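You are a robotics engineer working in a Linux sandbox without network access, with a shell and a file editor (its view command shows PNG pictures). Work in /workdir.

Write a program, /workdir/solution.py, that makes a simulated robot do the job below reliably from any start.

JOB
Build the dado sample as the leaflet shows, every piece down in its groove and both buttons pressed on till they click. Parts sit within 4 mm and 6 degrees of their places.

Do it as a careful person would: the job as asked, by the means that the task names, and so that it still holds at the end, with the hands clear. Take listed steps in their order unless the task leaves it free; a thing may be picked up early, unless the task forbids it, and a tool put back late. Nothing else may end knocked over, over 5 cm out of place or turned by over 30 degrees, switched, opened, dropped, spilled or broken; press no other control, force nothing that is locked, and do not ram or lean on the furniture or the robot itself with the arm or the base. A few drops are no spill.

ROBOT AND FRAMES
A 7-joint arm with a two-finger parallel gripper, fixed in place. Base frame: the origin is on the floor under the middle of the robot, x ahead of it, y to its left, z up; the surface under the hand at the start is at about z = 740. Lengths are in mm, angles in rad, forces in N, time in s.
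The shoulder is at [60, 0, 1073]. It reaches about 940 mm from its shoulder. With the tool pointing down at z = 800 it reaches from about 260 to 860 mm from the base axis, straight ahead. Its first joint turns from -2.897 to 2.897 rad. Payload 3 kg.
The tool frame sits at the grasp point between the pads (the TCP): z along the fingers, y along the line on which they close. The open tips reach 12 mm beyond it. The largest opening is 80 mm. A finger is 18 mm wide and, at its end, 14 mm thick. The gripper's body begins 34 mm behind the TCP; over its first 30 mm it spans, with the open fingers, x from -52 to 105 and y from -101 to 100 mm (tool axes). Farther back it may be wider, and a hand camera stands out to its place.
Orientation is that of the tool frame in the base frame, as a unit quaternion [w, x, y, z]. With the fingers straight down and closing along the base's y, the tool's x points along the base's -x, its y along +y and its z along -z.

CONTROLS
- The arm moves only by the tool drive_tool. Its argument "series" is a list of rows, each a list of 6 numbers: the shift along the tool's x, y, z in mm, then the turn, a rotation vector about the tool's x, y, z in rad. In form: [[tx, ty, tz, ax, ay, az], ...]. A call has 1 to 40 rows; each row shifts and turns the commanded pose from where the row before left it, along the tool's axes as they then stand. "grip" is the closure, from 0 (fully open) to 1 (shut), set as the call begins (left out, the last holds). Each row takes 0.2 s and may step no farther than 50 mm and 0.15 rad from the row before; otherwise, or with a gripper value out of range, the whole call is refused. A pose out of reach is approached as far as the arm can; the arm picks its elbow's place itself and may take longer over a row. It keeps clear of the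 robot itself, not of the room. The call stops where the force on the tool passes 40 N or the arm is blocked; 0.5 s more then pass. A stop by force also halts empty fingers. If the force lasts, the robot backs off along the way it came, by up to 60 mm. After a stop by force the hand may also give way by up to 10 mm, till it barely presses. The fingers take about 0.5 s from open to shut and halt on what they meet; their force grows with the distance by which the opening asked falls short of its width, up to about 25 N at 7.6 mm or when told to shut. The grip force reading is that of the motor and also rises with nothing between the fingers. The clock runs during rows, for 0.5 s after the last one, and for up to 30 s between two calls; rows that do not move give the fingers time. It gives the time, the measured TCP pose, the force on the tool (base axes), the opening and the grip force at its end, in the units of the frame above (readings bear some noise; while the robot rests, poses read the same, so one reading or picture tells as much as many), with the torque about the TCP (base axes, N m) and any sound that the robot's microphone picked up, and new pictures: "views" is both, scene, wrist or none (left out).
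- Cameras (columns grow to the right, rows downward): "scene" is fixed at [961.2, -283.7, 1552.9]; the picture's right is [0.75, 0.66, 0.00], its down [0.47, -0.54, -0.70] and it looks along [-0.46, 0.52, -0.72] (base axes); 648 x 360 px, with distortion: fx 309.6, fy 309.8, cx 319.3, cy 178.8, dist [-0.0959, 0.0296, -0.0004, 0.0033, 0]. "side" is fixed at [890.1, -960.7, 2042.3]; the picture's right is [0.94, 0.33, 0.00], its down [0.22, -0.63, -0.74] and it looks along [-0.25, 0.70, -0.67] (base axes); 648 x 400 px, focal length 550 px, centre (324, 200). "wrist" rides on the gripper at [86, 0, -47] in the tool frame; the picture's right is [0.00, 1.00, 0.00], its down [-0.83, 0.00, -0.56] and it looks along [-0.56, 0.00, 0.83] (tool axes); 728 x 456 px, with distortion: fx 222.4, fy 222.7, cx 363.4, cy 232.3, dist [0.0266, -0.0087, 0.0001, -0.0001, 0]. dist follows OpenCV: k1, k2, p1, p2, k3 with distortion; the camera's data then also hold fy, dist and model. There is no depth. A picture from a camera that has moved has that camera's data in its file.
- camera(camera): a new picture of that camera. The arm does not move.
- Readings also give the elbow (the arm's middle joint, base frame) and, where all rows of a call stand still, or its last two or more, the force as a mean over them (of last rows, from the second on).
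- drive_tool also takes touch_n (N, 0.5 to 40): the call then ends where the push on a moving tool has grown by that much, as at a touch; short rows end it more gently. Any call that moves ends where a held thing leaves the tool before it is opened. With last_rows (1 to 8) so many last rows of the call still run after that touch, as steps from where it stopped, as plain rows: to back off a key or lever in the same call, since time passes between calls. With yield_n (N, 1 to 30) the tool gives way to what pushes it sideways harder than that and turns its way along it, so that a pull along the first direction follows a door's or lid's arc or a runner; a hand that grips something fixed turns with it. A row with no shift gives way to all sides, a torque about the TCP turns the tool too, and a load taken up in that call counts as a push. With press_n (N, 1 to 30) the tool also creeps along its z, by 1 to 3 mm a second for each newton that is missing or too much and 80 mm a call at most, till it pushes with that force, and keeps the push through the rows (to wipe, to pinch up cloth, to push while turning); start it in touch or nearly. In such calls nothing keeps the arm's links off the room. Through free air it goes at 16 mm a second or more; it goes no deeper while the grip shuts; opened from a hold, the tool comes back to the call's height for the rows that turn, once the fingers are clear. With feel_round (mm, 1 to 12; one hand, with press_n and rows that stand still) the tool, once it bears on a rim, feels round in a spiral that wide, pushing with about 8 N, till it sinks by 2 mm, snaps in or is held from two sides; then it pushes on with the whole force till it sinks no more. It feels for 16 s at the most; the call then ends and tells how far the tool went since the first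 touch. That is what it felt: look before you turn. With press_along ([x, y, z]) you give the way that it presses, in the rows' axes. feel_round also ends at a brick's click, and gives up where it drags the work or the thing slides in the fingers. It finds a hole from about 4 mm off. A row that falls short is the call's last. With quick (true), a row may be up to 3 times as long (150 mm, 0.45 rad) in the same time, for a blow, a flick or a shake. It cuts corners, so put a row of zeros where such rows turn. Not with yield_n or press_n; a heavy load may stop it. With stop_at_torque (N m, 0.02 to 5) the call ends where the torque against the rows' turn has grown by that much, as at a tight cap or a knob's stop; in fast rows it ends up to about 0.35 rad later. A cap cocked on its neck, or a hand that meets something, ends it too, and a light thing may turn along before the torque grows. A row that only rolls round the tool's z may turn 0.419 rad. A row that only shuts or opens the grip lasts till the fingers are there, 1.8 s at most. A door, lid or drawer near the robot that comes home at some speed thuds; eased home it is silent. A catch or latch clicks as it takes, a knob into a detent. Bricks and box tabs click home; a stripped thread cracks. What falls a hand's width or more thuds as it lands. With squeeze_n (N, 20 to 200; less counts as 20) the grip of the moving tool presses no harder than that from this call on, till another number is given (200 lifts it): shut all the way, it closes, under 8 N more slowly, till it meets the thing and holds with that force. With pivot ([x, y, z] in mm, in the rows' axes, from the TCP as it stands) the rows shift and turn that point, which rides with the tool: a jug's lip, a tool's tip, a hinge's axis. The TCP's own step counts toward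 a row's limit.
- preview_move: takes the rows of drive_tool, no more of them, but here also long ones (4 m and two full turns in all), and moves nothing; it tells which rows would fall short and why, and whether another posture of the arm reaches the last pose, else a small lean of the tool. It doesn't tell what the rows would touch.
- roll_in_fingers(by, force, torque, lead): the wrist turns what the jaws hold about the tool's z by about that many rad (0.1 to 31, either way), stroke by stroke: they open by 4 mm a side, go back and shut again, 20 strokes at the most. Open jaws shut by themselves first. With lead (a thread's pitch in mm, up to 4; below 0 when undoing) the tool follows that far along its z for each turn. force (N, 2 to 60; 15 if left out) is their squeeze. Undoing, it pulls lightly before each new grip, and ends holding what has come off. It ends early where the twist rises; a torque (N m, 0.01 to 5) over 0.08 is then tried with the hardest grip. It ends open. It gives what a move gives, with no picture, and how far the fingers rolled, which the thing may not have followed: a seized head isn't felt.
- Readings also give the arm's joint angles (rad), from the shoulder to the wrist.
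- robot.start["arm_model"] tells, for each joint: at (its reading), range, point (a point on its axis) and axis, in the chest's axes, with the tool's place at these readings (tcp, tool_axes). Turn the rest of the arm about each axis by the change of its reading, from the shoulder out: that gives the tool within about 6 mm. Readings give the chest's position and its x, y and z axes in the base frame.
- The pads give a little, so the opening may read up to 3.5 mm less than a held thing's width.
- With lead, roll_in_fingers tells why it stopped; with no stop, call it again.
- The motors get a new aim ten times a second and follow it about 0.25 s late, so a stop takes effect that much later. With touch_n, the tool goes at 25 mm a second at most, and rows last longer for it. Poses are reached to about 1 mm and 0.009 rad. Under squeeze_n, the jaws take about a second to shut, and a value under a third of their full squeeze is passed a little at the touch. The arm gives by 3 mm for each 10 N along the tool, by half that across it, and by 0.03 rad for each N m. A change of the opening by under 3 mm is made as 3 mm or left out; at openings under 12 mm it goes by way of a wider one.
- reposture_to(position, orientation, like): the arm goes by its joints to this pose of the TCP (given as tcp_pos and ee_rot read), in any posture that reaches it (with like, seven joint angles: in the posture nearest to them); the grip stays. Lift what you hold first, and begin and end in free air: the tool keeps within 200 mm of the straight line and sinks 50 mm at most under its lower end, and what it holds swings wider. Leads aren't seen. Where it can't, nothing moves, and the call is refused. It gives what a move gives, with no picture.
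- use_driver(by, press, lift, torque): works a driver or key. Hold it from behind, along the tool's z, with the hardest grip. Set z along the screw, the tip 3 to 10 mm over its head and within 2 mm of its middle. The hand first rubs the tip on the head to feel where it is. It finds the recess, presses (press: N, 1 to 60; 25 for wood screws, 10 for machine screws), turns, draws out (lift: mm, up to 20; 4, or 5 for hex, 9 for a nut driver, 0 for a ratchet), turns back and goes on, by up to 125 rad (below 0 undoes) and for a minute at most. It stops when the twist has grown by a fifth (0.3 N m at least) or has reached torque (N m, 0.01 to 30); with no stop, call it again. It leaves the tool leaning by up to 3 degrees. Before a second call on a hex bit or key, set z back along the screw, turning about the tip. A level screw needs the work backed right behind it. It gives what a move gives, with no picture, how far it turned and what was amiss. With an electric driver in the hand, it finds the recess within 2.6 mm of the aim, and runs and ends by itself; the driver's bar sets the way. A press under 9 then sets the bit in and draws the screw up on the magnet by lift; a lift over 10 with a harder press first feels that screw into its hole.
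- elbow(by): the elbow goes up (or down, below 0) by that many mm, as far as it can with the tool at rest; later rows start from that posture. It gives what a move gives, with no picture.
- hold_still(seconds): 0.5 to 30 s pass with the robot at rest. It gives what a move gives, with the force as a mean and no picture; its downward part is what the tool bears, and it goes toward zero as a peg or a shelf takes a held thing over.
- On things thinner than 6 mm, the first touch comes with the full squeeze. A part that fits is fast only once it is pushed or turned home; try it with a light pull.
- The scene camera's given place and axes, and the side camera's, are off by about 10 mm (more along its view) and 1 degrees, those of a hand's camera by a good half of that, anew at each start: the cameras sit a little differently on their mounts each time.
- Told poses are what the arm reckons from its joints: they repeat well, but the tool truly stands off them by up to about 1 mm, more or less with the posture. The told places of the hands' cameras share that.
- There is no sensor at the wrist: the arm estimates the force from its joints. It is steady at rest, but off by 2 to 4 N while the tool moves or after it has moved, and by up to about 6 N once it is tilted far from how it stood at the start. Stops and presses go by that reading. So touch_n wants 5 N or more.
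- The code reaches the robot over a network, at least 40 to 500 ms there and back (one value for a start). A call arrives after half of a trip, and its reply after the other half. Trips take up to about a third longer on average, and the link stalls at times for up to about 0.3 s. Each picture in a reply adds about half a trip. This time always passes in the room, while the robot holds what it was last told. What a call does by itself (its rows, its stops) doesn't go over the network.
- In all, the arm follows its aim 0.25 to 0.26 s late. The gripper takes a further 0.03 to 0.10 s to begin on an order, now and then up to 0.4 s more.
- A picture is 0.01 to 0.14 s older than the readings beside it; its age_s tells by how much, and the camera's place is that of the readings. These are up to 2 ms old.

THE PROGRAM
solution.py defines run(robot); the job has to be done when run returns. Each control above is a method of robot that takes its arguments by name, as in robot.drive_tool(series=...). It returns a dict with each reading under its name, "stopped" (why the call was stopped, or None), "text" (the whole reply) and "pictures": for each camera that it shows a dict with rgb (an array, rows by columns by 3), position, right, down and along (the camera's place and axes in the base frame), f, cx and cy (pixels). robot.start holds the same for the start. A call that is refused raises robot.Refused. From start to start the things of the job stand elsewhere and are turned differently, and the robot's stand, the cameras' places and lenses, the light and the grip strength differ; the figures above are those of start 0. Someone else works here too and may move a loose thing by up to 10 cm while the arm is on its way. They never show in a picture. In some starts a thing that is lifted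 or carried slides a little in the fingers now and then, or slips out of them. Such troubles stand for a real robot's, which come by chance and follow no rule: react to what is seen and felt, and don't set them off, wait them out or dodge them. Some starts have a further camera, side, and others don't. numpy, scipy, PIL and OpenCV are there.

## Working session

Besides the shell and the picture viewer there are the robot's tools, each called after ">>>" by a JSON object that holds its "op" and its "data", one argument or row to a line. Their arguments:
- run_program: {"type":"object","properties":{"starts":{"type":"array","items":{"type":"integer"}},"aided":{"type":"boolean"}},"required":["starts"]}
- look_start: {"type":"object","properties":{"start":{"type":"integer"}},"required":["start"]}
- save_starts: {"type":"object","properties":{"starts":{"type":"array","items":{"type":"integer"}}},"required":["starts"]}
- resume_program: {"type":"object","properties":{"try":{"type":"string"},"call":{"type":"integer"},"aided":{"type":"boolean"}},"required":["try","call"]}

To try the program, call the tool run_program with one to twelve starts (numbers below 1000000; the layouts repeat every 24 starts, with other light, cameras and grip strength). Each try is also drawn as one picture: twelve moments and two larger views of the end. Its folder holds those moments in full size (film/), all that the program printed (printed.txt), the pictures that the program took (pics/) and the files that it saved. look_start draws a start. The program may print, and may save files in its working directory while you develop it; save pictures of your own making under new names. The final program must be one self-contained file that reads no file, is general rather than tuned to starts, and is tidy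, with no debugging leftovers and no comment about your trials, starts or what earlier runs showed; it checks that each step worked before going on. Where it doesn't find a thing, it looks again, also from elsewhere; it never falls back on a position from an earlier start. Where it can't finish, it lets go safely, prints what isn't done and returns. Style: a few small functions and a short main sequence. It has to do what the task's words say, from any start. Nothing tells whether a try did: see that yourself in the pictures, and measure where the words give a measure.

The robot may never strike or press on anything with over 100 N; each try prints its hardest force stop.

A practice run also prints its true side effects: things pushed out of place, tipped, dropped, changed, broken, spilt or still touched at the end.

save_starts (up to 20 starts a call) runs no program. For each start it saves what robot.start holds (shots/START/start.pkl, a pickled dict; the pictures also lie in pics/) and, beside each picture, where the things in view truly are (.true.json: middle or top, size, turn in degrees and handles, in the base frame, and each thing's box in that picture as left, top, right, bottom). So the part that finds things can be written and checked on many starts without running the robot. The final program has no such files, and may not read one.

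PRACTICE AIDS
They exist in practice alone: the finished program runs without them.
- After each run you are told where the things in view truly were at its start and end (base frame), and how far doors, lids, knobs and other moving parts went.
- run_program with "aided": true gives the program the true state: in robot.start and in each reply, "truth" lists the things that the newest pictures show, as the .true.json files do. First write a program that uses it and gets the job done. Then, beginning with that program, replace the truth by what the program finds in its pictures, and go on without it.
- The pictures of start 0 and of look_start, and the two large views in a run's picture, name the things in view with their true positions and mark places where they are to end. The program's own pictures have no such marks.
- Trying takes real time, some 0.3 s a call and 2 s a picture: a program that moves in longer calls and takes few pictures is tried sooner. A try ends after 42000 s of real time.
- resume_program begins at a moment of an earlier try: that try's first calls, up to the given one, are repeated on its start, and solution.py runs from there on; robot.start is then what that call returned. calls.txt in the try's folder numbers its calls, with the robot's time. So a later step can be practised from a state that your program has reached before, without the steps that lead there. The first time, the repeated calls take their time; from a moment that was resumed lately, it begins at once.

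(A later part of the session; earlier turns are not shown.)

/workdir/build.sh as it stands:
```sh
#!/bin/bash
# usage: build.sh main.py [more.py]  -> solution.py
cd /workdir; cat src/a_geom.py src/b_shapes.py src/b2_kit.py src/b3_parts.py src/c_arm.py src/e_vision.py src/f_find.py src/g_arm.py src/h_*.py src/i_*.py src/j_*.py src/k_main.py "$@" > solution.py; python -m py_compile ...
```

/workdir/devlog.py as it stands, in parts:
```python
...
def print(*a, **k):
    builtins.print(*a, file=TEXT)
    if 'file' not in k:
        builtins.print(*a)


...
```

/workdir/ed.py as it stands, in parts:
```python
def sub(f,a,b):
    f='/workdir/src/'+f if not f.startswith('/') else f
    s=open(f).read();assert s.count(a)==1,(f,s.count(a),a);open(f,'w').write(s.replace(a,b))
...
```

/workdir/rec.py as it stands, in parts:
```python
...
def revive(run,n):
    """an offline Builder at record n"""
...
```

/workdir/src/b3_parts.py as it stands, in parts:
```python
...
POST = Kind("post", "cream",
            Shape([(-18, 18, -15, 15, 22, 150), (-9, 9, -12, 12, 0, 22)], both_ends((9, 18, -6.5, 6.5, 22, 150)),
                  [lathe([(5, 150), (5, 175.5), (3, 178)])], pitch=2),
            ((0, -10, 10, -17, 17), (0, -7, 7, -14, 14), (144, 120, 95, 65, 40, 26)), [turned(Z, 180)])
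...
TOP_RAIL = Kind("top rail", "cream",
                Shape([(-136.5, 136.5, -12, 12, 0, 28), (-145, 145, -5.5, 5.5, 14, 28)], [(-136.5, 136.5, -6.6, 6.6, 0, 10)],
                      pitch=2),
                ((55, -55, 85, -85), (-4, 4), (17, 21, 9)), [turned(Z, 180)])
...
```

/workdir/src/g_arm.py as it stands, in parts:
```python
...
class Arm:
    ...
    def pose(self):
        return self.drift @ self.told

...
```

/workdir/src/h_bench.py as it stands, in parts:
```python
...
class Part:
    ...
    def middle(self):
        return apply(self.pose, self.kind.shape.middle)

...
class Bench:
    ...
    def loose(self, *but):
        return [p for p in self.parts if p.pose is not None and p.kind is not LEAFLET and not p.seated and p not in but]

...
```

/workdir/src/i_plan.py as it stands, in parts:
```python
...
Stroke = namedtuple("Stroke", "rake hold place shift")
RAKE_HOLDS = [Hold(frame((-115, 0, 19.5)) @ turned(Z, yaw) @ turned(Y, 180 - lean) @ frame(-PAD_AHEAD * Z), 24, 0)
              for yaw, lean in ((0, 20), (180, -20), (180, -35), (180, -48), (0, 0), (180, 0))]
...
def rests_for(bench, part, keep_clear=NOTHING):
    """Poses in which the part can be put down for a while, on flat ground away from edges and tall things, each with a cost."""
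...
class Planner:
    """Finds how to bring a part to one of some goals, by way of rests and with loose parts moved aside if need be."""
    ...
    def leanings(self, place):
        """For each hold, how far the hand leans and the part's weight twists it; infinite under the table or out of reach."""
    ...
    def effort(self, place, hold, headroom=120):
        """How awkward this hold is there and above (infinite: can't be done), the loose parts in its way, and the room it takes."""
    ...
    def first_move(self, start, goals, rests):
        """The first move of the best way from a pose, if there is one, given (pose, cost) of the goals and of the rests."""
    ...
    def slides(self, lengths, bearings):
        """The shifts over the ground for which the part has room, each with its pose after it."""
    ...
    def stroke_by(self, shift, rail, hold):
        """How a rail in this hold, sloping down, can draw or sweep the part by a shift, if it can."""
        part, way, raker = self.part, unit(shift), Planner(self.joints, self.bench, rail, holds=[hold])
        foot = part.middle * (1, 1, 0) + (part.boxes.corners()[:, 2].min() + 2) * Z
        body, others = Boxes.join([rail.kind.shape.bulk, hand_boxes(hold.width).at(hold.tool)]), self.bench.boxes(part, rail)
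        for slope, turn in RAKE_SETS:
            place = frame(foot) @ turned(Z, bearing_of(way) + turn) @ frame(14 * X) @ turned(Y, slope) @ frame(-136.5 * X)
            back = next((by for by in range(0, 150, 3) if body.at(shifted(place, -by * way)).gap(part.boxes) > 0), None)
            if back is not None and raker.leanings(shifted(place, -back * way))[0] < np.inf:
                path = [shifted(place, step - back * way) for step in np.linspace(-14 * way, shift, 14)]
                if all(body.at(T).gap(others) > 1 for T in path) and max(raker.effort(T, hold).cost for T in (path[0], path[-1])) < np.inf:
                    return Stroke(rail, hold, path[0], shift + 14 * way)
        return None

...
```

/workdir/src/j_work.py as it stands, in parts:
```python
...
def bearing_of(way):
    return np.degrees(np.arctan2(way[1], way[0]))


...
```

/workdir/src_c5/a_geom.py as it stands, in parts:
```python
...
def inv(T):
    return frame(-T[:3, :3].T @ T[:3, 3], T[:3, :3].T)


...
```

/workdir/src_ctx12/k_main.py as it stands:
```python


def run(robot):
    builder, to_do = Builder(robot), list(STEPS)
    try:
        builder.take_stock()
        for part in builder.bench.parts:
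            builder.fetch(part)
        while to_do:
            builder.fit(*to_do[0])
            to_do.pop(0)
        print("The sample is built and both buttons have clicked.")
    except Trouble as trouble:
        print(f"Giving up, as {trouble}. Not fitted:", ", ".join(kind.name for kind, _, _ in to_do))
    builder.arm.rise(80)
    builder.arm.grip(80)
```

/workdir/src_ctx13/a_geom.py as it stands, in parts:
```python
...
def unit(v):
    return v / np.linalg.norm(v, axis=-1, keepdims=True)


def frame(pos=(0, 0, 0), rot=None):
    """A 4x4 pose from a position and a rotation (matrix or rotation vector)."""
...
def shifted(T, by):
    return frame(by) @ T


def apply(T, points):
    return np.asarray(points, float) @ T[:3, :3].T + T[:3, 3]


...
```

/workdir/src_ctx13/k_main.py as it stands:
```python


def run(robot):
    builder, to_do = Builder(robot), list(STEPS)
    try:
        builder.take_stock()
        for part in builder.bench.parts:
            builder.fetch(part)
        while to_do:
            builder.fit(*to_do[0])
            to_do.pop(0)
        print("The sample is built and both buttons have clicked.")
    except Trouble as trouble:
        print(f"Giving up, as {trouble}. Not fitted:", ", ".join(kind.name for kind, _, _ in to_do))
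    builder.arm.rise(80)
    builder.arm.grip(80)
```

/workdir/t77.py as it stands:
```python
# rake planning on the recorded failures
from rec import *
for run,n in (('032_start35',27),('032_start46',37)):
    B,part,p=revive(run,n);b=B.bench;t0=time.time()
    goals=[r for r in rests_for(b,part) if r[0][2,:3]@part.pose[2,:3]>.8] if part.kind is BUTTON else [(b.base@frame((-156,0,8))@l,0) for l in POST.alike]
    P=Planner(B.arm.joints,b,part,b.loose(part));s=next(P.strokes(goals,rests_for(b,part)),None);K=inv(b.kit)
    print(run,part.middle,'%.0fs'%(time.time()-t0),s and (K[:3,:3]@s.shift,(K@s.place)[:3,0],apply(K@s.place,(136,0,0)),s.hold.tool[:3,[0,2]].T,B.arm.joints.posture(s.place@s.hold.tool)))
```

```bash
cd /workdir && cut -c1-200 runs/037_start46/log.txt | head -32; cat rec.py; cat fake.py | head -150
```

```text
   2  389    plan post lean 0/0 gap 12.0/12.0 at [ -0.   0. 147.] w30 @(-156,0,97) tilt 0 yaw 0
   9  400 #0 hover post 0.54 0.54 [0.2 -0.2 -0.9|0 -0 6]
  13  410    down post [-0.2 -0.6 -0.4|-2 -3 -1] None 49.9
  15  412    grip post [-0.1 -0.6 -0.6|-0 -3 -1] 29.5 35.1
Trying again: the post doesn't come up
  47  444 #1 base  0.43 [0.0 -0.2 -0.0|-0 0 -0]
  50  448 #2 base  0.44 [0.0 0.1 -0.0|-0 0 -1]
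  71  470 #5 locate post 2.2 @(-74,-150,15) tilt 90 yaw 88 moved 125.2
  86  499 #8 locate post 2.2 @(-74,-150,15) tilt 90 yaw 88 moved 0.1
  90  499    plan post lean 27/-63 gap -13.2/12.0 at [ 0. 10. 96.] w36 VIA @(-4,-140,89) tilt 0 yaw -90 BLOCKED by top 
  91  499    plan top r lean 0/0 gap 5.3/8.0 at [55.  0. 20.] w24 @(-484,-100,2) tilt 0 yaw -90
  96  511 #9 hover top r 0.51 0.51 [0.1 -0.0 -0.0|-0 0 2]
  99  517    down top r [0.0 0.3 0.9|1 2 -1] None 31.9
 100  519    grip top r [0.0 0.4 0.8|1 2 -1] 24.0 36.4
 115  532 #10 held top r 0.37 [-0.0 0.1 0.2|-0 -4 2] 0.47/0.49/0.37 0.44/0.43/0.35 0.48/0.50/0.39 1.1 [-0.0 0.1 0.4|-0 -2 2] base 0.00 [-0.0 0.0 0.0|0 -0 -0] [-0.2 -0.1 0.1|-1 2 -0]
 122  540    floor top r [-0.8 0.2 -0.4|2 2 -5] True
 124  543    plan post lean 27/-63 gap 2.9/12.0 at [ 0.  3. 96.] w36 VIA @(4,-156,89) tilt 0 yaw -90
 130  553 #11 hover post 0.51 0.55 [0.1 -0.0 0.3|0 1 0]
 133  559    down post [0.2 0.3 0.3|-4 2 -1] None 44.0
 135  561    grip post [0.2 0.3 0.3|-4 2 -1] 36.0 36.3
 146  571 #12 held post 0.46 [-0.1 0.0 -0.0|0 -1 -0] 0.47/0.42/0.46 0.26/0.19/0.27 0.50/0.62/0.49 19.9 [0.3 -0.0 -1.2|-0 -30 1] base 0.27 [0.0 0.0 0.0|0 0 -0] [-0.1 -0.1 -0.1|-1 3 -1]
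 152  578    floor post [-0.0 0.3 0.0|-1 -0 6] True
 156  581    plan post lean -0/0 gap 12.0/12.0 at [  0.   0. 147.] w36 @(-156,0,97) tilt 0 yaw -0
 159  587 #13 hover post 0.54 0.54 [0.2 0.9 -0.0|2 1 -2]
 162  594    down post [-0.2 -0.5 -0.6|-1 -2 -2] None 56.0
 164  596    grip post [-0.0 -0.3 0.3|2 -1 4] 35.7 36.4
 177  605 #14 held post 0.47 [-0.2 0.0 -0.2|-3 3 0] 0.50/0.62/0.47 0.37/0.18/0.34 0.51/0.65/0.47 0.5 [-0.4 0.0 -0.1|-3 5 0] base 0.38 [-0.1 -0.0 -0.0|-0 0 1] [0.1 -0.4 0.0|-4 0 -3]
 199  627    peck post 38 [0. 0.] [0.2 0.0 40.5|5 -1 1] -> [0.1 0.2 26.6|5 -1 1] 26.7 False
 201  628 #15 held post 0.54 [-0.0 -0.0 0.0|-3 0 0] 0.59/0.62/0.54 0.58/0.64/0.53 0.58/0.65/0.52 0.3 [-0.5 0.0 0.4|-2 3 0] base 0.33 [-0.2 0.0 -0.0|-0 0 -0] [0.2 -0.3 0.1|-5 0 -1]
 226  652    peck post 22 [0. 0.] [-0.1 0.4 23.9|-3 2 1] -> [-0.2 -0.1 -0.1|-3 2 1] -0.0 True
 229  655 #16 after post None 0.53 [-0.4 0.7 -0.2|6 2 0] 0.53 0.04 0.05 0.27 base 0.36 [-0.3 0.1 -0.0|-0 0 -1]
 229  655    plan post []
from lib import *
KINDS={k.name:k for k in (LEAFLET,CHAIR_RAIL,SKIRTING,TOP_RAIL,SHOE,POST,PLINTH,BUTTON,BEADBOARD)}
def records(run): return pickle.load(open(sorted(glob.glob(f'/workdir/runs/{run}*'),key=len)[0]+'/rec.pkl','rb'))
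def unpack(r):
    p=Picture.__new__(Picture);d=dict(r['picture']);p.rgb=cv2.imdecode(np.frombuffer(d.pop('png'),np.uint8),1);p.blockers=Boxes(*d.pop('blockers'));p.__dict__.update(d)
    p.smooth=cv2.GaussianBlur(p.rgb.astype(np.float32),(0,0),.6)
    b=Bench.__new__(Bench);b.kit,b.board_colour,b.base=r['kit'],r['board'],r.get('base',r['kit']);b.parts=[]
    for n,T,s in r['parts']: b.parts.append(Part(KINDS[n],T));b.parts[-1].seated=s
    return p,b,(b.parts[r['part']] if r['part'] is not None else None)
def show(r,box=None,s=1,what='all'):
    p,b,part=unpack(r)
    things={'all':[(FITTINGS,b.kit),(BASE,b.base)]+[q.body for q in b.parts if q.pose is not None],'part':[(FITTINGS,b.kit),(BASE,b.base)]+([part.body] if part and part.pose is not None else []),'none':None}[what]
    return overlay(p,things,box,s,b.boxes(part).grown(-.3))
def revive(run,n):
    """an offline Builder at record n"""
    r=records(run)[n];p,b,part=unpack(r);s=int(sorted(glob.glob(f'/workdir/runs/{run}*'),key=len)[0].split('start')[1].split('_')[0])
    st=survey(s%24)[0]
    if os.path.exists(f'/workdir/shots/{s}/start.pkl'): st=pickle.load(open(f'/workdir/shots/{s}/start.pkl','rb'))
    B=Builder.__new__(Builder);B.bench=b;B.arm=Arm(type('R',(),dict(start=st)));B.arm.mount,B.arm.drift=r['mount'],r['drift']
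    T=inv(r['drift'])@p.tool;x,y,z,w=Rotation.from_matrix(T[:3,:3]).as_quat()
    B.arm.reply=dict(tcp_pos=T[:3,3],ee_rot=[w,x,y,z],gripper_width=80,t=0,stopped=None);B.arm.reply['joint angles']=r['q']
    B.grasp=r['grasp'];B.held=None if r['held'] is None else b.parts[r['held']]
    return B,part,p
if __name__=='__main__':
    R=records(sys.argv[1]);a=sys.argv
    box=eval(a[5]) if len(a)>5 else None
    mont([show(R[int(i)],box,float(a[3]) if len(a)>3 else 1,a[4] if len(a)>4 else 'all') for i in a[2].split(',')],cols=int(a[6]) if len(a)>6 else min(2,len(a[2].split(','))))
# offline smoke test: the real control code on an ideal arm with oracle vision.  python fake.py DROP_RATE seed ...
import lib,t8,t48,traceback,builtins
from lib import *
G=lib.__dict__;exec(open('src/k_main.py').read(),G)
class Refused(Exception): pass
class Fake:
    Refused=Refused
    def __init__(s,layout,rng,rate):
        _,s.K,s.w=t8.world(layout);s.rng,s.rate,s.events=rng,rate,[]
        if sum(p.kind is BUTTON for p in s.w.parts)<2: s.w.parts.append(Part(BUTTON,s.K@frame((-480,-200,-12))))
        st=survey(layout)[0];s.J=Kinematics(st);s.q=np.array(st['joint angles']);s.T=s.J.chain(s.q)[0];s.cam=inv(tcp(st))@camera_pose(st['pictures']['wrist'])
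        s.data,s.open,s.held,s.n,s.hit,s.moves=st['pictures']['wrist'],80,None,0,set(),int(rng.random()<3*rate);s.start={**st,**s.camera('wrist')}
    def reply(s,stopped=None,**k):
        s.n+=1;x,y,z,w=Rotation.from_matrix(s.T[:3,:3]).as_quat()
        return {'tcp_pos':s.T[:3,3].copy(),'ee_rot':[w,x,y,z],'gripper_width':s.open,'gripper_force':0,'ft_force':[0,0,0],'joint angles':s.q.copy(),'stopped':stopped,'t':s.n,**k}
    def camera(s,camera):
        C=s.T@s.cam;return s.reply(pictures={'wrist':{**s.data,'position':C[:3,3],'right':C[:3,0],'down':C[:3,1],'along':C[:3,2]}})
    def put(s,q,T):
        s.q,s.T=q,T
        if s.held: s.held.pose=T@s.g
    def touching(s):
        hand=Boxes.join([hand_boxes(round(s.open)).at(s.T),s.J.links(s.q)])
        if hand.gap(s.w.boxes(s.held),1)<-2.6: return [p for p in s.w.parts if p is not s.held and hand.gap(p.boxes,1)<-2.6] or ['fixed']
        return []
    def slips(s):
        if not s.held or s.rng.random()>s.rate/2: return
        p=s.held;T=t48.dropped(s.w,p,s.rng,p.middle)
        if T is None: return
        p.pose,s.held,s.open=T,None,0;s.events.append('DROP %s %s up %s'%(p.kind.name[:5],apply(inv(s.K),p.middle).round(),T[2,:3].round(1)));return 'the held thing left the tool'
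    def reposture_to(s,position,orientation,like):
        w,x,y,z=orientation;T=frame(position,Rotation.from_quat([x,y,z,w]).as_matrix())
        for q in stepped(s.q,np.array(like),.1):
            s.put(q,s.J.chain(q)[0])
            for p in s.touching(): s.note(p,'in travel')
        s.put(np.array(like),T)
        if s.moves and not s.held and s.rng.random()<.03:
            p=min((p for p in s.w.loose() if p.kind is not BEADBOARD and p.middle[2]<860),key=lambda p:np.linalg.norm(p.middle-T[:3,3]),default=None)
            new=p and t48.moved(s.w,p,s.rng,p.middle)
            if new is not None: s.moves=0;p.pose=new;s.events.append('MOVE %s %s'%(p.kind.name[:5],apply(inv(s.K),p.middle).round()))
        return s.reply(s.slips())
    def note(s,p,how):
        if (p,how) not in s.hit: s.hit.add((p,how));s.events.append('HIT %s %s'%(p if p=='fixed' else p.kind.name[:5],how))
    def drive_tool(s,series,grip=None,touch_n=None,press_n=None,press_along=None,squeeze_n=None):
        assert 1<=len(series)<=40 and all(np.linalg.norm(r[:3])<=50 and np.linalg.norm(r[3:])<=.15 for r in series)
        if grip is not None:
            want=80*(1-grip)
            if s.held and want>s.open:
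                p,s.held=s.held,None;at=apply(inv(s.K),p.pose[:3,3])
                p.seated=any(k is p.kind and np.linalg.norm((at-f)[:2])<4 and abs(at[2]-f[2])<9 for k,f,_ in STEPS) or p.kind is BEADBOARD and abs(at[1])<4 and abs(at[0])<130
                if p.seated: p.pose=min((s.K@frame(f)@l for k,f,_ in STEPS if k is p.kind for l in k.alike),key=lambda T:sum(apart(T,p.pose)))
                elif p.kind is not BUTTON: p.pose=levelled(p.kind,p.pose,s.w.boxes(p))
            if not s.held:
                s.open=want
                for p in s.w.parts:
                    if want==0 and p.boxes.gap(Boxes.of([(-9,9,-2,2,-6,10)]).at(s.T))<0:
                        s.held,s.g,p.seated=p,inv(s.T)@p.pose,False;s.open=p.kind.shape.size[np.abs(s.g[1,:3]).argmax()]-1
        T0=s.T
        for row in series:
            T=s.T@frame(row[:3],np.array(row[3:]));q=s.J.solve(T,s.q)
            if q is None: q=s.J.solve(T,s.q,10)
            if q is None: q=s.J.posture(T)
            if q is None:
                s.events.append('SHORT')
                if os.environ.get('V'): sys.stdout.write('SHORT q %s at %s row %s reach %s\n'%(s.q.round(2),s.T[:3,3].round(),np.round(row,2),s.J.within_reach(T)))
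                return s.reply()
            old=s.q,s.T;s.put(q,T)
            if touch_n and s.held and row[2]!=0 and T[2,3]<old[1][2,3]:
                at=apply(inv(s.K),s.held.pose[:3,3]);seat=[f[2] for k,f,_ in STEPS if k is s.held.kind and np.linalg.norm((at-f)[:2])<5]
                if (at[2]<seat[0] if seat else s.held.boxes.gap(s.w.boxes(s.held),1)<-1): s.put(*old);return s.reply('touch')
            if touch_n==12 or press_n: continue
            hits=s.touching()
            if touch_n and touch_n>=15 and hits: s.put(*old);return s.reply('touch',heard='snap')
            if touch_n and hits: s.put(*old);return s.reply('touch')
            for p in hits: s.note(p,'in rows')
        if touch_n==12 or press_n:
            hand=s.held.kind.shape.bulk.at(T0@s.g) if s.held else hand_boxes(round(s.open)).at(T0);d=(s.T-T0)[:3,3]*(1,1,0)
            p=min(s.w.loose(s.held),key=lambda p:hand.at(frame(14*unit(d))).gap(p.boxes))
            p.pose=levelled(p.kind,shifted(p.pose,d-max(0,hand.gap(p.boxes))*unit(d)),s.w.boxes(p));s.events.append(('rake ' if s.held else 'shove ')+p.kind.name[:5])
        return s.reply()
def play(seed,rate):
    rng=np.random.default_rng(seed);F=Fake(seed%24,rng,rate);W=F.w;t0=time.time()
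    def visible(t,pics):
        pts=np.r_[t.middle[None],.8*apply(t.pose,t.kind.shape.corners)[::max(1,len(t.kind.shape.corners)//8)]+.2*t.middle]
        return any((p.project(pts)[1]&~Boxes.join([W.boxes(t),p.blockers]).hides(p.pose[:3,3],pts)).mean()>.3 for p in pics)
    def free(bench,part):
        return [t for t in W.parts if t.kind is part.kind and not any(o is not part and o.kind is t.kind and o.pose is not None and np.linalg.norm(o.middle-t.middle)<8 for o in bench.parts)]
    def near(kind,pose,mm):
        t=min((t for t in W.parts if t.kind is kind),key=lambda t:np.linalg.norm(t.middle-apply(pose,kind.shape.middle)))
        return min((t.pose@l for l in kind.alike),key=lambda T:apart(T,pose)[1]) if kind.same(t.pose,pose,mm,12) else None
    def search(bench,part,pictures,spots,rounds):
        Bench.last=bench
        c=[t for t in free(bench,part) if (t.kind is LEAFLET or visible(t,pictures)) and (len(spots) and np.linalg.norm((spots-t.middle)[:,:2],axis=1).min()<15 or part.pose is not None and np.linalg.norm(part.middle-t.middle)<20)]
        if not c: return np.float64(.8),frame(spots[0]) if len(spots) else part.pose
        t=min(c,key=lambda t:0 if part.pose is None else np.linalg.norm(t.middle-part.middle))
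        return np.float64(1.7 if rng.random()<.03 else 2.5),t.pose.copy()
    def fitted(bench,part,pose,pictures,reaches):
        T=near(part.kind,pose,10);return (np.float64(.1),pose) if T is None else (np.float64(.6),T)
    def shown(shape,pose,pictures,hiders):
        return np.float64(.05 if near(next(k for k in t8.KINDS.values() if k.shape is shape),pose,3) is None else .6)
    def LOG(b,tag,pic,part,*words):
        if os.environ.get('V') and tag not in('held','peck','down','grip','after','hover','stock'): builtins.print(tag,part and part.kind.name,*words)
    G.update(search=search,fitted=fitted,shown=shown,judged=lambda b,p,pose,c:(lambda m,T:(4*m,T))(*fitted(b,p,pose,0,0)),Clues=lambda *a:None,align=lambda *a:np.eye(4),LOG=LOG,
             in_hand=lambda b,p,pic,sl:(np.float64(.5),near(p.kind,p.pose,10) if near(p.kind,p.pose,10) is not None else p.pose),spot_board=lambda p:(F.K,1),calibrate=lambda p,k:(np.eye(4),F.K,.5),
             register=lambda *a:(.5,np.eye(4),np.eye(4)),print=lambda *a:F.events.append(' '.join(map(str,a)).replace('Trying again: ','~')))
    exec(open('devlog.py').read().split('def plan_words')[1].split('def snapshot')[0].join(['def plan_words','']),G);Bench.note=''
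    try: G['run'](F)
    except Exception: F.events.append('CRASH '+traceback.format_exc()[-700:])
    if 'Giving' in F.events[-1]+''.join(F.events[-3:]): b=Bench.last;pickle.dump((seed%24,[(p.kind.name,p.pose,p.seated) for p in b.parts]),open(f'cache/fail{seed}.pkl','wb'))
    ev=[e if e not in F.events[max(0,k-2):k] else "+" for k,e in enumerate(F.events)];F.events=[e.split('. Not fitted')[0] for e in ev]
    print('==',seed,'seated',sum(p.seated for p in W.parts),'calls',F.n,'%.0fs'%(time.time()-t0),'|'.join(F.events).replace('The sample is built and both buttons have clicked.','OK').replace('~the held thing left the tool','~'),flush=True)
if __name__=='__main__':
    for a in sys.argv[2:]: play(int(a),float(sys.argv[1]))
```

```bash
cd /workdir && cut -c1-200 runs/037_start46/log.txt | sed -n 32,56p; grep -n "" runs/037_start46/calls.txt | tail -3; cat t48.py | head -40; cat t8.py | head -30
```

```text
 229  655    plan post []
 243  678 #19 locate post 3.7 @(208,120,3) tilt 90 yaw 89 moved 0.2
 244  678    plan post []
 255  678    plan top r lean 35/5 gap 6.3/12.0 at [-117.    0.   22.] w24 @(199,99,70) tilt 30 yaw 67
 265  704 #20 hover top r 0.63 0.63 [0.3 -0.2 0.4|-1 -2 0]
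 268  711    down top r [-0.7 0.2 0.7|2 3 4] None 43.7
 269  713    grip top r [-0.7 0.4 0.5|3 -2 -6] 24.0 35.9
 283  728 #21 held top r 0.38 [-0.2 -0.1 0.2|-0 -10 0] 0.37/0.60/0.38 0.25/0.10/0.27 0.28/0.48/0.30 1.7 [0.9 -0.1 -0.0|-0 -39 -0] base 0.37 [-0.0 -0.0 0.0|-0 -0 -0] [0.2 0.2 -0.0|-2 -0 -1]
 288  732 #22 set top r [0.4 0.4 -0.1|-1 -0 3] None
 293  736 #23 rake top r [-40.6 -16.9   0. ] [-37.8 0.3 -20.9|1 -3 4] None
 311  752 #24 held top r 0.50 [0.2 0.0 0.0|-0 23 1] 0.54/0.51/0.50 0.50/0.43/0.46 0.55/0.48/0.51 -2.9 [2.2 0.0 1.9|-0 29 1] base 0.00 [0.0 -0.0 0.0|-0 0 0] [0.4 0.2 0.1|-2 1 -2]
 316  757    floor top r [-0.0 0.5 0.1|3 -3 -0] True
 334  782 #27 locate post 3.4 @(205,110,3) tilt 90 yaw 85 moved 24.2
 334  782    plan post []
 344  782    plan top r lean 35/5 gap 6.5/12.0 at [-117.    0.   22.] w24 @(195,100,70) tilt 30 yaw 45
 356  809 #28 hover top r 0.61 0.61 [-0.3 0.1 -0.0|-4 3 -0]
 359  815    down top r [0.1 -0.5 0.2|-4 1 2] None 43.9
 360  816    grip top r [0.0 -0.6 0.2|-5 3 1] 24.0 36.5
 376  831 #29 held top r 0.37 [-0.0 -0.1 0.4|0 -4 -0] 0.36/0.40/0.37 0.28/0.11/0.30 0.24/0.18/0.24 1.2 [-10.9 -0.0 -10.6|1 -52 -1] base 0.31 [-0.0 0.0 -0.0|-0 0 0] [0.0 -0.1 0.1|-2 0 0]
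 380  834 #30 set top r [0.3 -0.1 0.0|-1 -1 2] None
 385  838 #31 rake top r [-44.  -0.   0.] [-37.7 0.3 -22.3|-4 2 3] None
 404  853 #32 held top r 0.45 [0.1 0.0 -0.2|-1 24 1] 0.49/0.42/0.45 0.45/0.34/0.41 0.52/0.43/0.48 -2.8 [2.4 0.0 1.7|-0 30 1] base 0.00 [-0.0 0.0 0.0|0 -0 -0] [0.4 -0.1 0.0|-2 2 -0]
 412  860    floor top r [0.2 -0.5 -0.3|-5 -2 -1] True
 431  887 #35 locate post 3.3 @(200,100,3) tilt 90 yaw 82 moved 24.9
 432  887    plan post []
704:704 1211.6 s camera
705:705 1222.7 s drive_tool
706:706 1224.5 s drive_tool
# random drops / moves: can the planner get the part home?
from t46 import *
from scipy.optimize import linprog
def settle(b,p,R,c,obs,need=-1.5):
    sh=p.kind.shape
    pts=(np.array(list(itertools.product(*[np.linspace(-.5,.5,int(s/4)+2)*s for s in sh.size]))))@R.T
    pts=pts[pts[:,2]<pts[:,2].min()+.1];h=ground(obs,pts+c)
    if h.max()>790: return None
    r=linprog([1,0,0],A_ub=-np.c_[np.ones(len(h)),pts[:,:2]],b_ub=-h,bounds=[(None,None),(-.6,.6),(-.6,.6)])
    n=unit(np.r_[-r.x[1:],1]);tilt=frame(rot=np.cross(Z,n))[:3,:3]
    T=frame(c+Z*r.x[0]-n*pts[0,2],tilt@R)@frame(-sh.middle)
    if n[2]>.87 and sh.bulk.at(T).gap(obs)>need: return T
def dropped(b,p,rng,centre):
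    obs=b.boxes(p)
    for _ in range(200):
        faces=p.kind.faces
        if p.kind in (BEADBOARD,POST,PLINTH): faces=[f for f in faces if abs(f[2,1])>.9 or p.kind is POST and abs(f[2,0])>.9]
        yaw=bearing_of(p.pose[:3,0])+rng.normal(0,8) if p.kind.long else rng.uniform(0,360)
        R=turned(Z,yaw)[:3,:3]@faces[rng.integers(len(faces))]
        c=centre*(1,1,0)+rng.normal(0,15 if p.kind.long else 45,3)*(1,1,0)
        if apply(inv(b.kit),c)[1]<-300: continue
        T=settle(b,p,R,c,obs)
        if T is not None: return T
def moved(b,p,rng,centre):
    obs=b.boxes(p)
    if p.kind is BEADBOARD and 0: return None
    for _ in range(200):
        a=rng.uniform(0,6.28);c=centre*(1,1,0)+rng.uniform(50,100)*np.array([np.cos(a),np.sin(a),0])
        if apply(inv(b.kit),c)[1]<-300 or abs(apply(inv(b.kit),c)[0])>590: continue
        T=settle(b,p,p.pose[:3,:3],c,obs)
        if T is not None and T[2,:3]@p.pose[2,:3]>.999 and apply(T,p.kind.shape.corners)[:,2].min()<753 and p.kind.shape.bulk.at(T).gap(obs.take(obs.c[:,2]>753))>5: return T
if __name__=='__main__':
  for seed in (range(int(sys.argv[1]),int(sys.argv[2])) if len(sys.argv)==3 else map(int,sys.argv[1].split(','))):
    rng=np.random.default_rng(seed);s=int(rng.integers(24));n=int(rng.choice([0,1,2,3,4,4,5,5,6,8,10,12,13,14,15,16,17]))
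    try: K,b,J=stage(s,n)
    except ValueError: continue
    kind,g,mouths=STEPS[n];goal=K@frame(g)
    p=min((p for p in b.loose() if p.kind is kind),key=lambda p:np.linalg.norm(p.middle-goal[:3,3]),default=None)
    if p is None: continue
    how=moved if seed%3==0 else dropped
from lib import *
from t7 import setup
KINDS={k.name:k for k in (LEAFLET,CHAIR_RAIL,SKIRTING,TOP_RAIL,SHOE,POST,PLINTH,BUTTON,BEADBOARD)}
def world(s):
    P,K,b=setup(s);b.parts=[]
    for n,T in pickle.load(open(f'cache/parts{s}.pkl','rb')):
        if n=='plinth block' and T[2,2]<-.9: T=T@PLINTH.flips[1]
        if n=='button' and abs(T[2,2])>.7 or n=='button' and s in (13,17):
            mid=apply(T,BUTTON.shape.middle);T=frame(mid,X*np.pi*(T[2,2]<.5))@frame(-BUTTON.shape.middle);T=shifted(T,Z*(ground(b.boxes(),mid[None])[0]+8.65-mid[2]))
        elif n=='button': continue
        b.parts.append(Part(KINDS[n],T))
    return P,K,b
LOG=lambda *a:None
import lib;lib.LOG=LOG;lib.plan_words=lambda *a:''
class Dry(Builder):
    def __init__(s,b,J): s.bench,s.out,s.held=b,[],None;s.arm=type('A',(),dict(joints=J))
    def locate(s,p): p.checked+=1
    def hover(s,p,m): return True
    def recover(s): pass
    def shove(s,p,v):
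        at=apply(inv(s.bench.kit),p.middle)
        if not v: s.out.append('NONE %s %s'%(p.kind.name,at.round()));raise Trouble('')
        lead=hand_boxes(v.opening).at(v.tool).gap(p.boxes)+2;sh=v.shift-lead*unit(v.shift)
        s.out.append('%s%d l%d (%d,%d)'%('DRAG' if v.press else 'PUSH',v.opening,np.degrees(np.arccos(min(1,-v.tool[2,2]))),*(sh@s.bench.kit[:3,:2]).round()))
        p.pose=levelled(p.kind,shifted(p.pose,sh),s.bench.boxes(p))
    def pick(s,p,m): s.p,s.m=p,m
    def insert(s,place,mouths): s.put_down(place,True)
    def put_down(s,place,last=False):
        p,m,b=s.p,s.m,s.bench
        a=p.pose@m.like@m.hold.tool;c=m.place@m.hold.tool;o=b.boxes(p)
```

```bash
cd /workdir && export OMP_NUM_THREADS=1 && cat > t78.py <<'E'
from rec import *
B,part,p=revive('037_start46',35);b=B.bench;K=inv(b.kit)
print('robot in kit',apply(K,(60,0,752)),'kit yaw',bearing_of(b.kit[:3,0]),'post',apply(K,part.middle),part.middle,(K@part.pose)[:3,2])
goals=[(b.base@frame((156,0,8))@l,0) for l in POST.alike];rests=rests_for(b,part)
P=Planner(B.arm.joints,b,part,b.loose(part))
rail=next(o for o in b.parts if o.kind is TOP_RAIL);print('rail',apply(K,rail.middle),(K@rail.pose)[:3,0])
for i,hold in enumerate(RAKE_HOLDS):
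    t=Planner(P.joints,b,rail,b.loose(rail,part),holds=[hold])
    print('hold',i,min(t.leanings(rail.pose@l)[0]+t.effort(rail.pose@l,hold).cost for l in TOP_RAIL.alike))
for shift,end in P.slides((15,30,60,100,150),bearing_of(b.kit[:3,0])+np.arange(0,360,22.5)):
    if unit(part.middle[:2])@shift[:2]<-3:
        t0=time.time();print((K[:3,:3]@shift).round(),'gain %.0f'%(-unit(part.middle[:2])@shift[:2]),'way',bool(P.first_move(end,goals,rests)),[i for i,h in enumerate(RAKE_HOLDS) if P.stroke_by(shift,rail,h)],'%.0fs'%(time.time()-t0))
E
./build.sh devlog.py tmain.py; python t78.py
```

```text
robot in kit [-207.53 -676.73   -0.52] kit yaw -44.93830858682337 post [199.6  100.27   2.97] [897.02 262.43 755.1 ] [ 0.99 -0.15  0.  ]
rail [-483.52  -99.84    1.71] [0. 1. 0.]
hold 0 9.561812386139115
hold 1 9.561644786367323
hold 2 4.950011039839957
hold 3 inf
hold 4 3.3289593203778196
hold 5 2.8863087163845433
[-15.   0.  -0.] gain 7 way False [] 0s
[-14.  -6.  -0.] gain 12 way False [3] 0s
[-28.  11.  -0.] gain 3 way False [] 0s
[-30.   0.  -0.] gain 14 way False [] 0s
[-55.  23.  -0.] gain 7 way False [] 0s
[-60.   0.  -0.] gain 29 way False [] 0s
[-92.  38.  -0.] gain 11 way False [] 0s
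[-100.    0.   -0.] gain 48 way False [] 0s
[-139.   57.   -0.] gain 16 way False [] 0s
[-150.    0.   -0.] gain 72 way False [] 0s
```

```bash
cd /workdir && export OMP_NUM_THREADS=1 && python - <<'E'
from ed import sub
sub('i_plan.py','''                path = [shifted(place, step - back * way) for step in np.linspace(-14 * way, shift, 14)]
''','''                lag = 18 * way * (turn == 180)  # a rail that draws rides up a little first
                path = [shifted(place, step - back * way) for step in np.linspace(-14 * way, shift + lag, 14)]
''')
sub('i_plan.py','''return Stroke(rail, hold, path[0], shift + 14 * way)''','''return Stroke(rail, hold, path[0], (path[-1] - path[0])[:3, 3])''')
E
./build.sh devlog.py tmain.py; python t77.py; (python fake.py 0 $(seq 0 11) > o1.txt 2>&1 &  python fake.py 0 $(seq 12 23) > o2.txt 2>&1; wait); cat o1.txt o2.txt | cut -c1-200
```

```text
032_start35 [958.85 244.49 748.95] 9s (array([-164.  ,    0.  ,    0.05]), array([-0.  ,  0.94, -0.34]), array([348.39, 194.6 ,  -9.86]), array([[-0.94,  0.  , -0.34],
       [ 0.34,  0.  , -0.94]]), array([ 0.08,  1.03,  0.  ,  1.02, -0.  ,  1.08, -0.71]))
032_start46 [917.43 270.58 755.16] 12s (array([-23.73, -57.28,  -0.02]), array([ 0.33,  0.8 , -0.5 ]), array([241.81, 201.36,  -9.67]), array([[ 0.82, -0.  ,  0.57],
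       [ 0.57, -0.  , -0.82]]), array([ 0.29,  0.9 ,  0.  ,  1.19,  0.01,  0.97, -3.25]))
== 0 seated 18 calls 730 50s OK
== 1 seated 18 calls 719 30s shove chair|OK
== 2 seated 18 calls 741 35s OK
== 3 seated 18 calls 759 31s OK
== 4 seated 18 calls 784 41s OK|SHORT
== 5 seated 18 calls 699 29s OK
== 6 seated 18 calls 764 41s OK
== 7 seated 18 calls 726 30s OK
== 8 seated 18 calls 896 69s OK
== 9 seated 18 calls 782 37s OK
== 10 seated 18 calls 790 41s OK
== 11 seated 18 calls 946 49s OK
== 12 seated 18 calls 749 45s OK
== 13 seated 18 calls 899 42s shove chair|OK
== 14 seated 18 calls 753 35s OK
== 15 seated 18 calls 782 36s OK
== 16 seated 18 calls 785 31s OK
== 17 seated 18 calls 878 38s OK
== 18 seated 18 calls 755 39s OK
== 19 seated 18 calls 792 32s OK
== 20 seated 18 calls 702 29s OK
== 21 seated 18 calls 781 61s OK
== 22 seated 18 calls 758 31s OK
== 23 seated 18 calls 703 48s OK
```

```bash
cd /workdir
rm -rf src_ctx14 && cp -r src src_ctx14 && ./build.sh devlog.py tmain.py && grep -c "" solution.py && grep -n "LIMIT\|RESUME" solution.py; cat tmain.py
```

```text
1977
1972:        for step in STEPS[done:done + globals().get('LIMIT', 99)]:


class Spy:
    def __init__(self, robot):
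        self.robot, self.start, self.Refused, self.n = robot, robot.start, robot.Refused, 0

    def __getattr__(self, name):
        def call(**k):
            self.n += 1
            r = getattr(self.robot, name)(**k)
            if name != 'camera':
                rows = np.array(k.get('series', [[0] * 6]))
                CALLS.append('%d %.1f %s %d %s %s q %s at %s F %s w %.1f %s' % (
                    self.n, r['t'], name[:5], len(rows), np.round(rows.sum(0)[:3], 1), {a: b for a, b in k.items() if a in ('touch_n', 'grip', 'press_n')},
                    ' '.join('%.2f' % a for a in r['joint angles']), r['tcp_pos'], r['ft_force'], r['gripper_width'], (r['stopped'] or '')[:70]))
                if r['stopped'] and 'touch_n' not in k and len(STOPS) < 4:
                    STOPS.append(self.n)
                    self.robot.camera(camera='scene')
                    self.n += 1
                r.pop('stops so far', 0)
                if {a for a in r if 'in row' not in a} - KEYS:
                    CALLS.append('   keys %s' % {a: r[a] for a in set(r) - KEYS if a not in ('pictures', 'text') and KEYS})
                    KEYS.update(set(r) - {'sound', 'sounds', 'heard'})
            return r
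        return call


CALLS, STOPS, KEYS = [], [], set()


real_run = run


def run(robot):
    try:
        if 'begin' not in globals():
            return real_run(Spy(robot))
        builder = begin(Spy(robot))
        done = sum(p.seated for p in builder.bench.parts)
        for part in builder.bench.parts * (not done):
            builder.fetch(part)
        for step in STEPS[done:done + globals().get('LIMIT', 99)]:
            builder.fit(*step)
        print('RESULT done')
    finally:
        SAVE()
        open('calls.log', 'w').write('\n'.join(CALLS))
```

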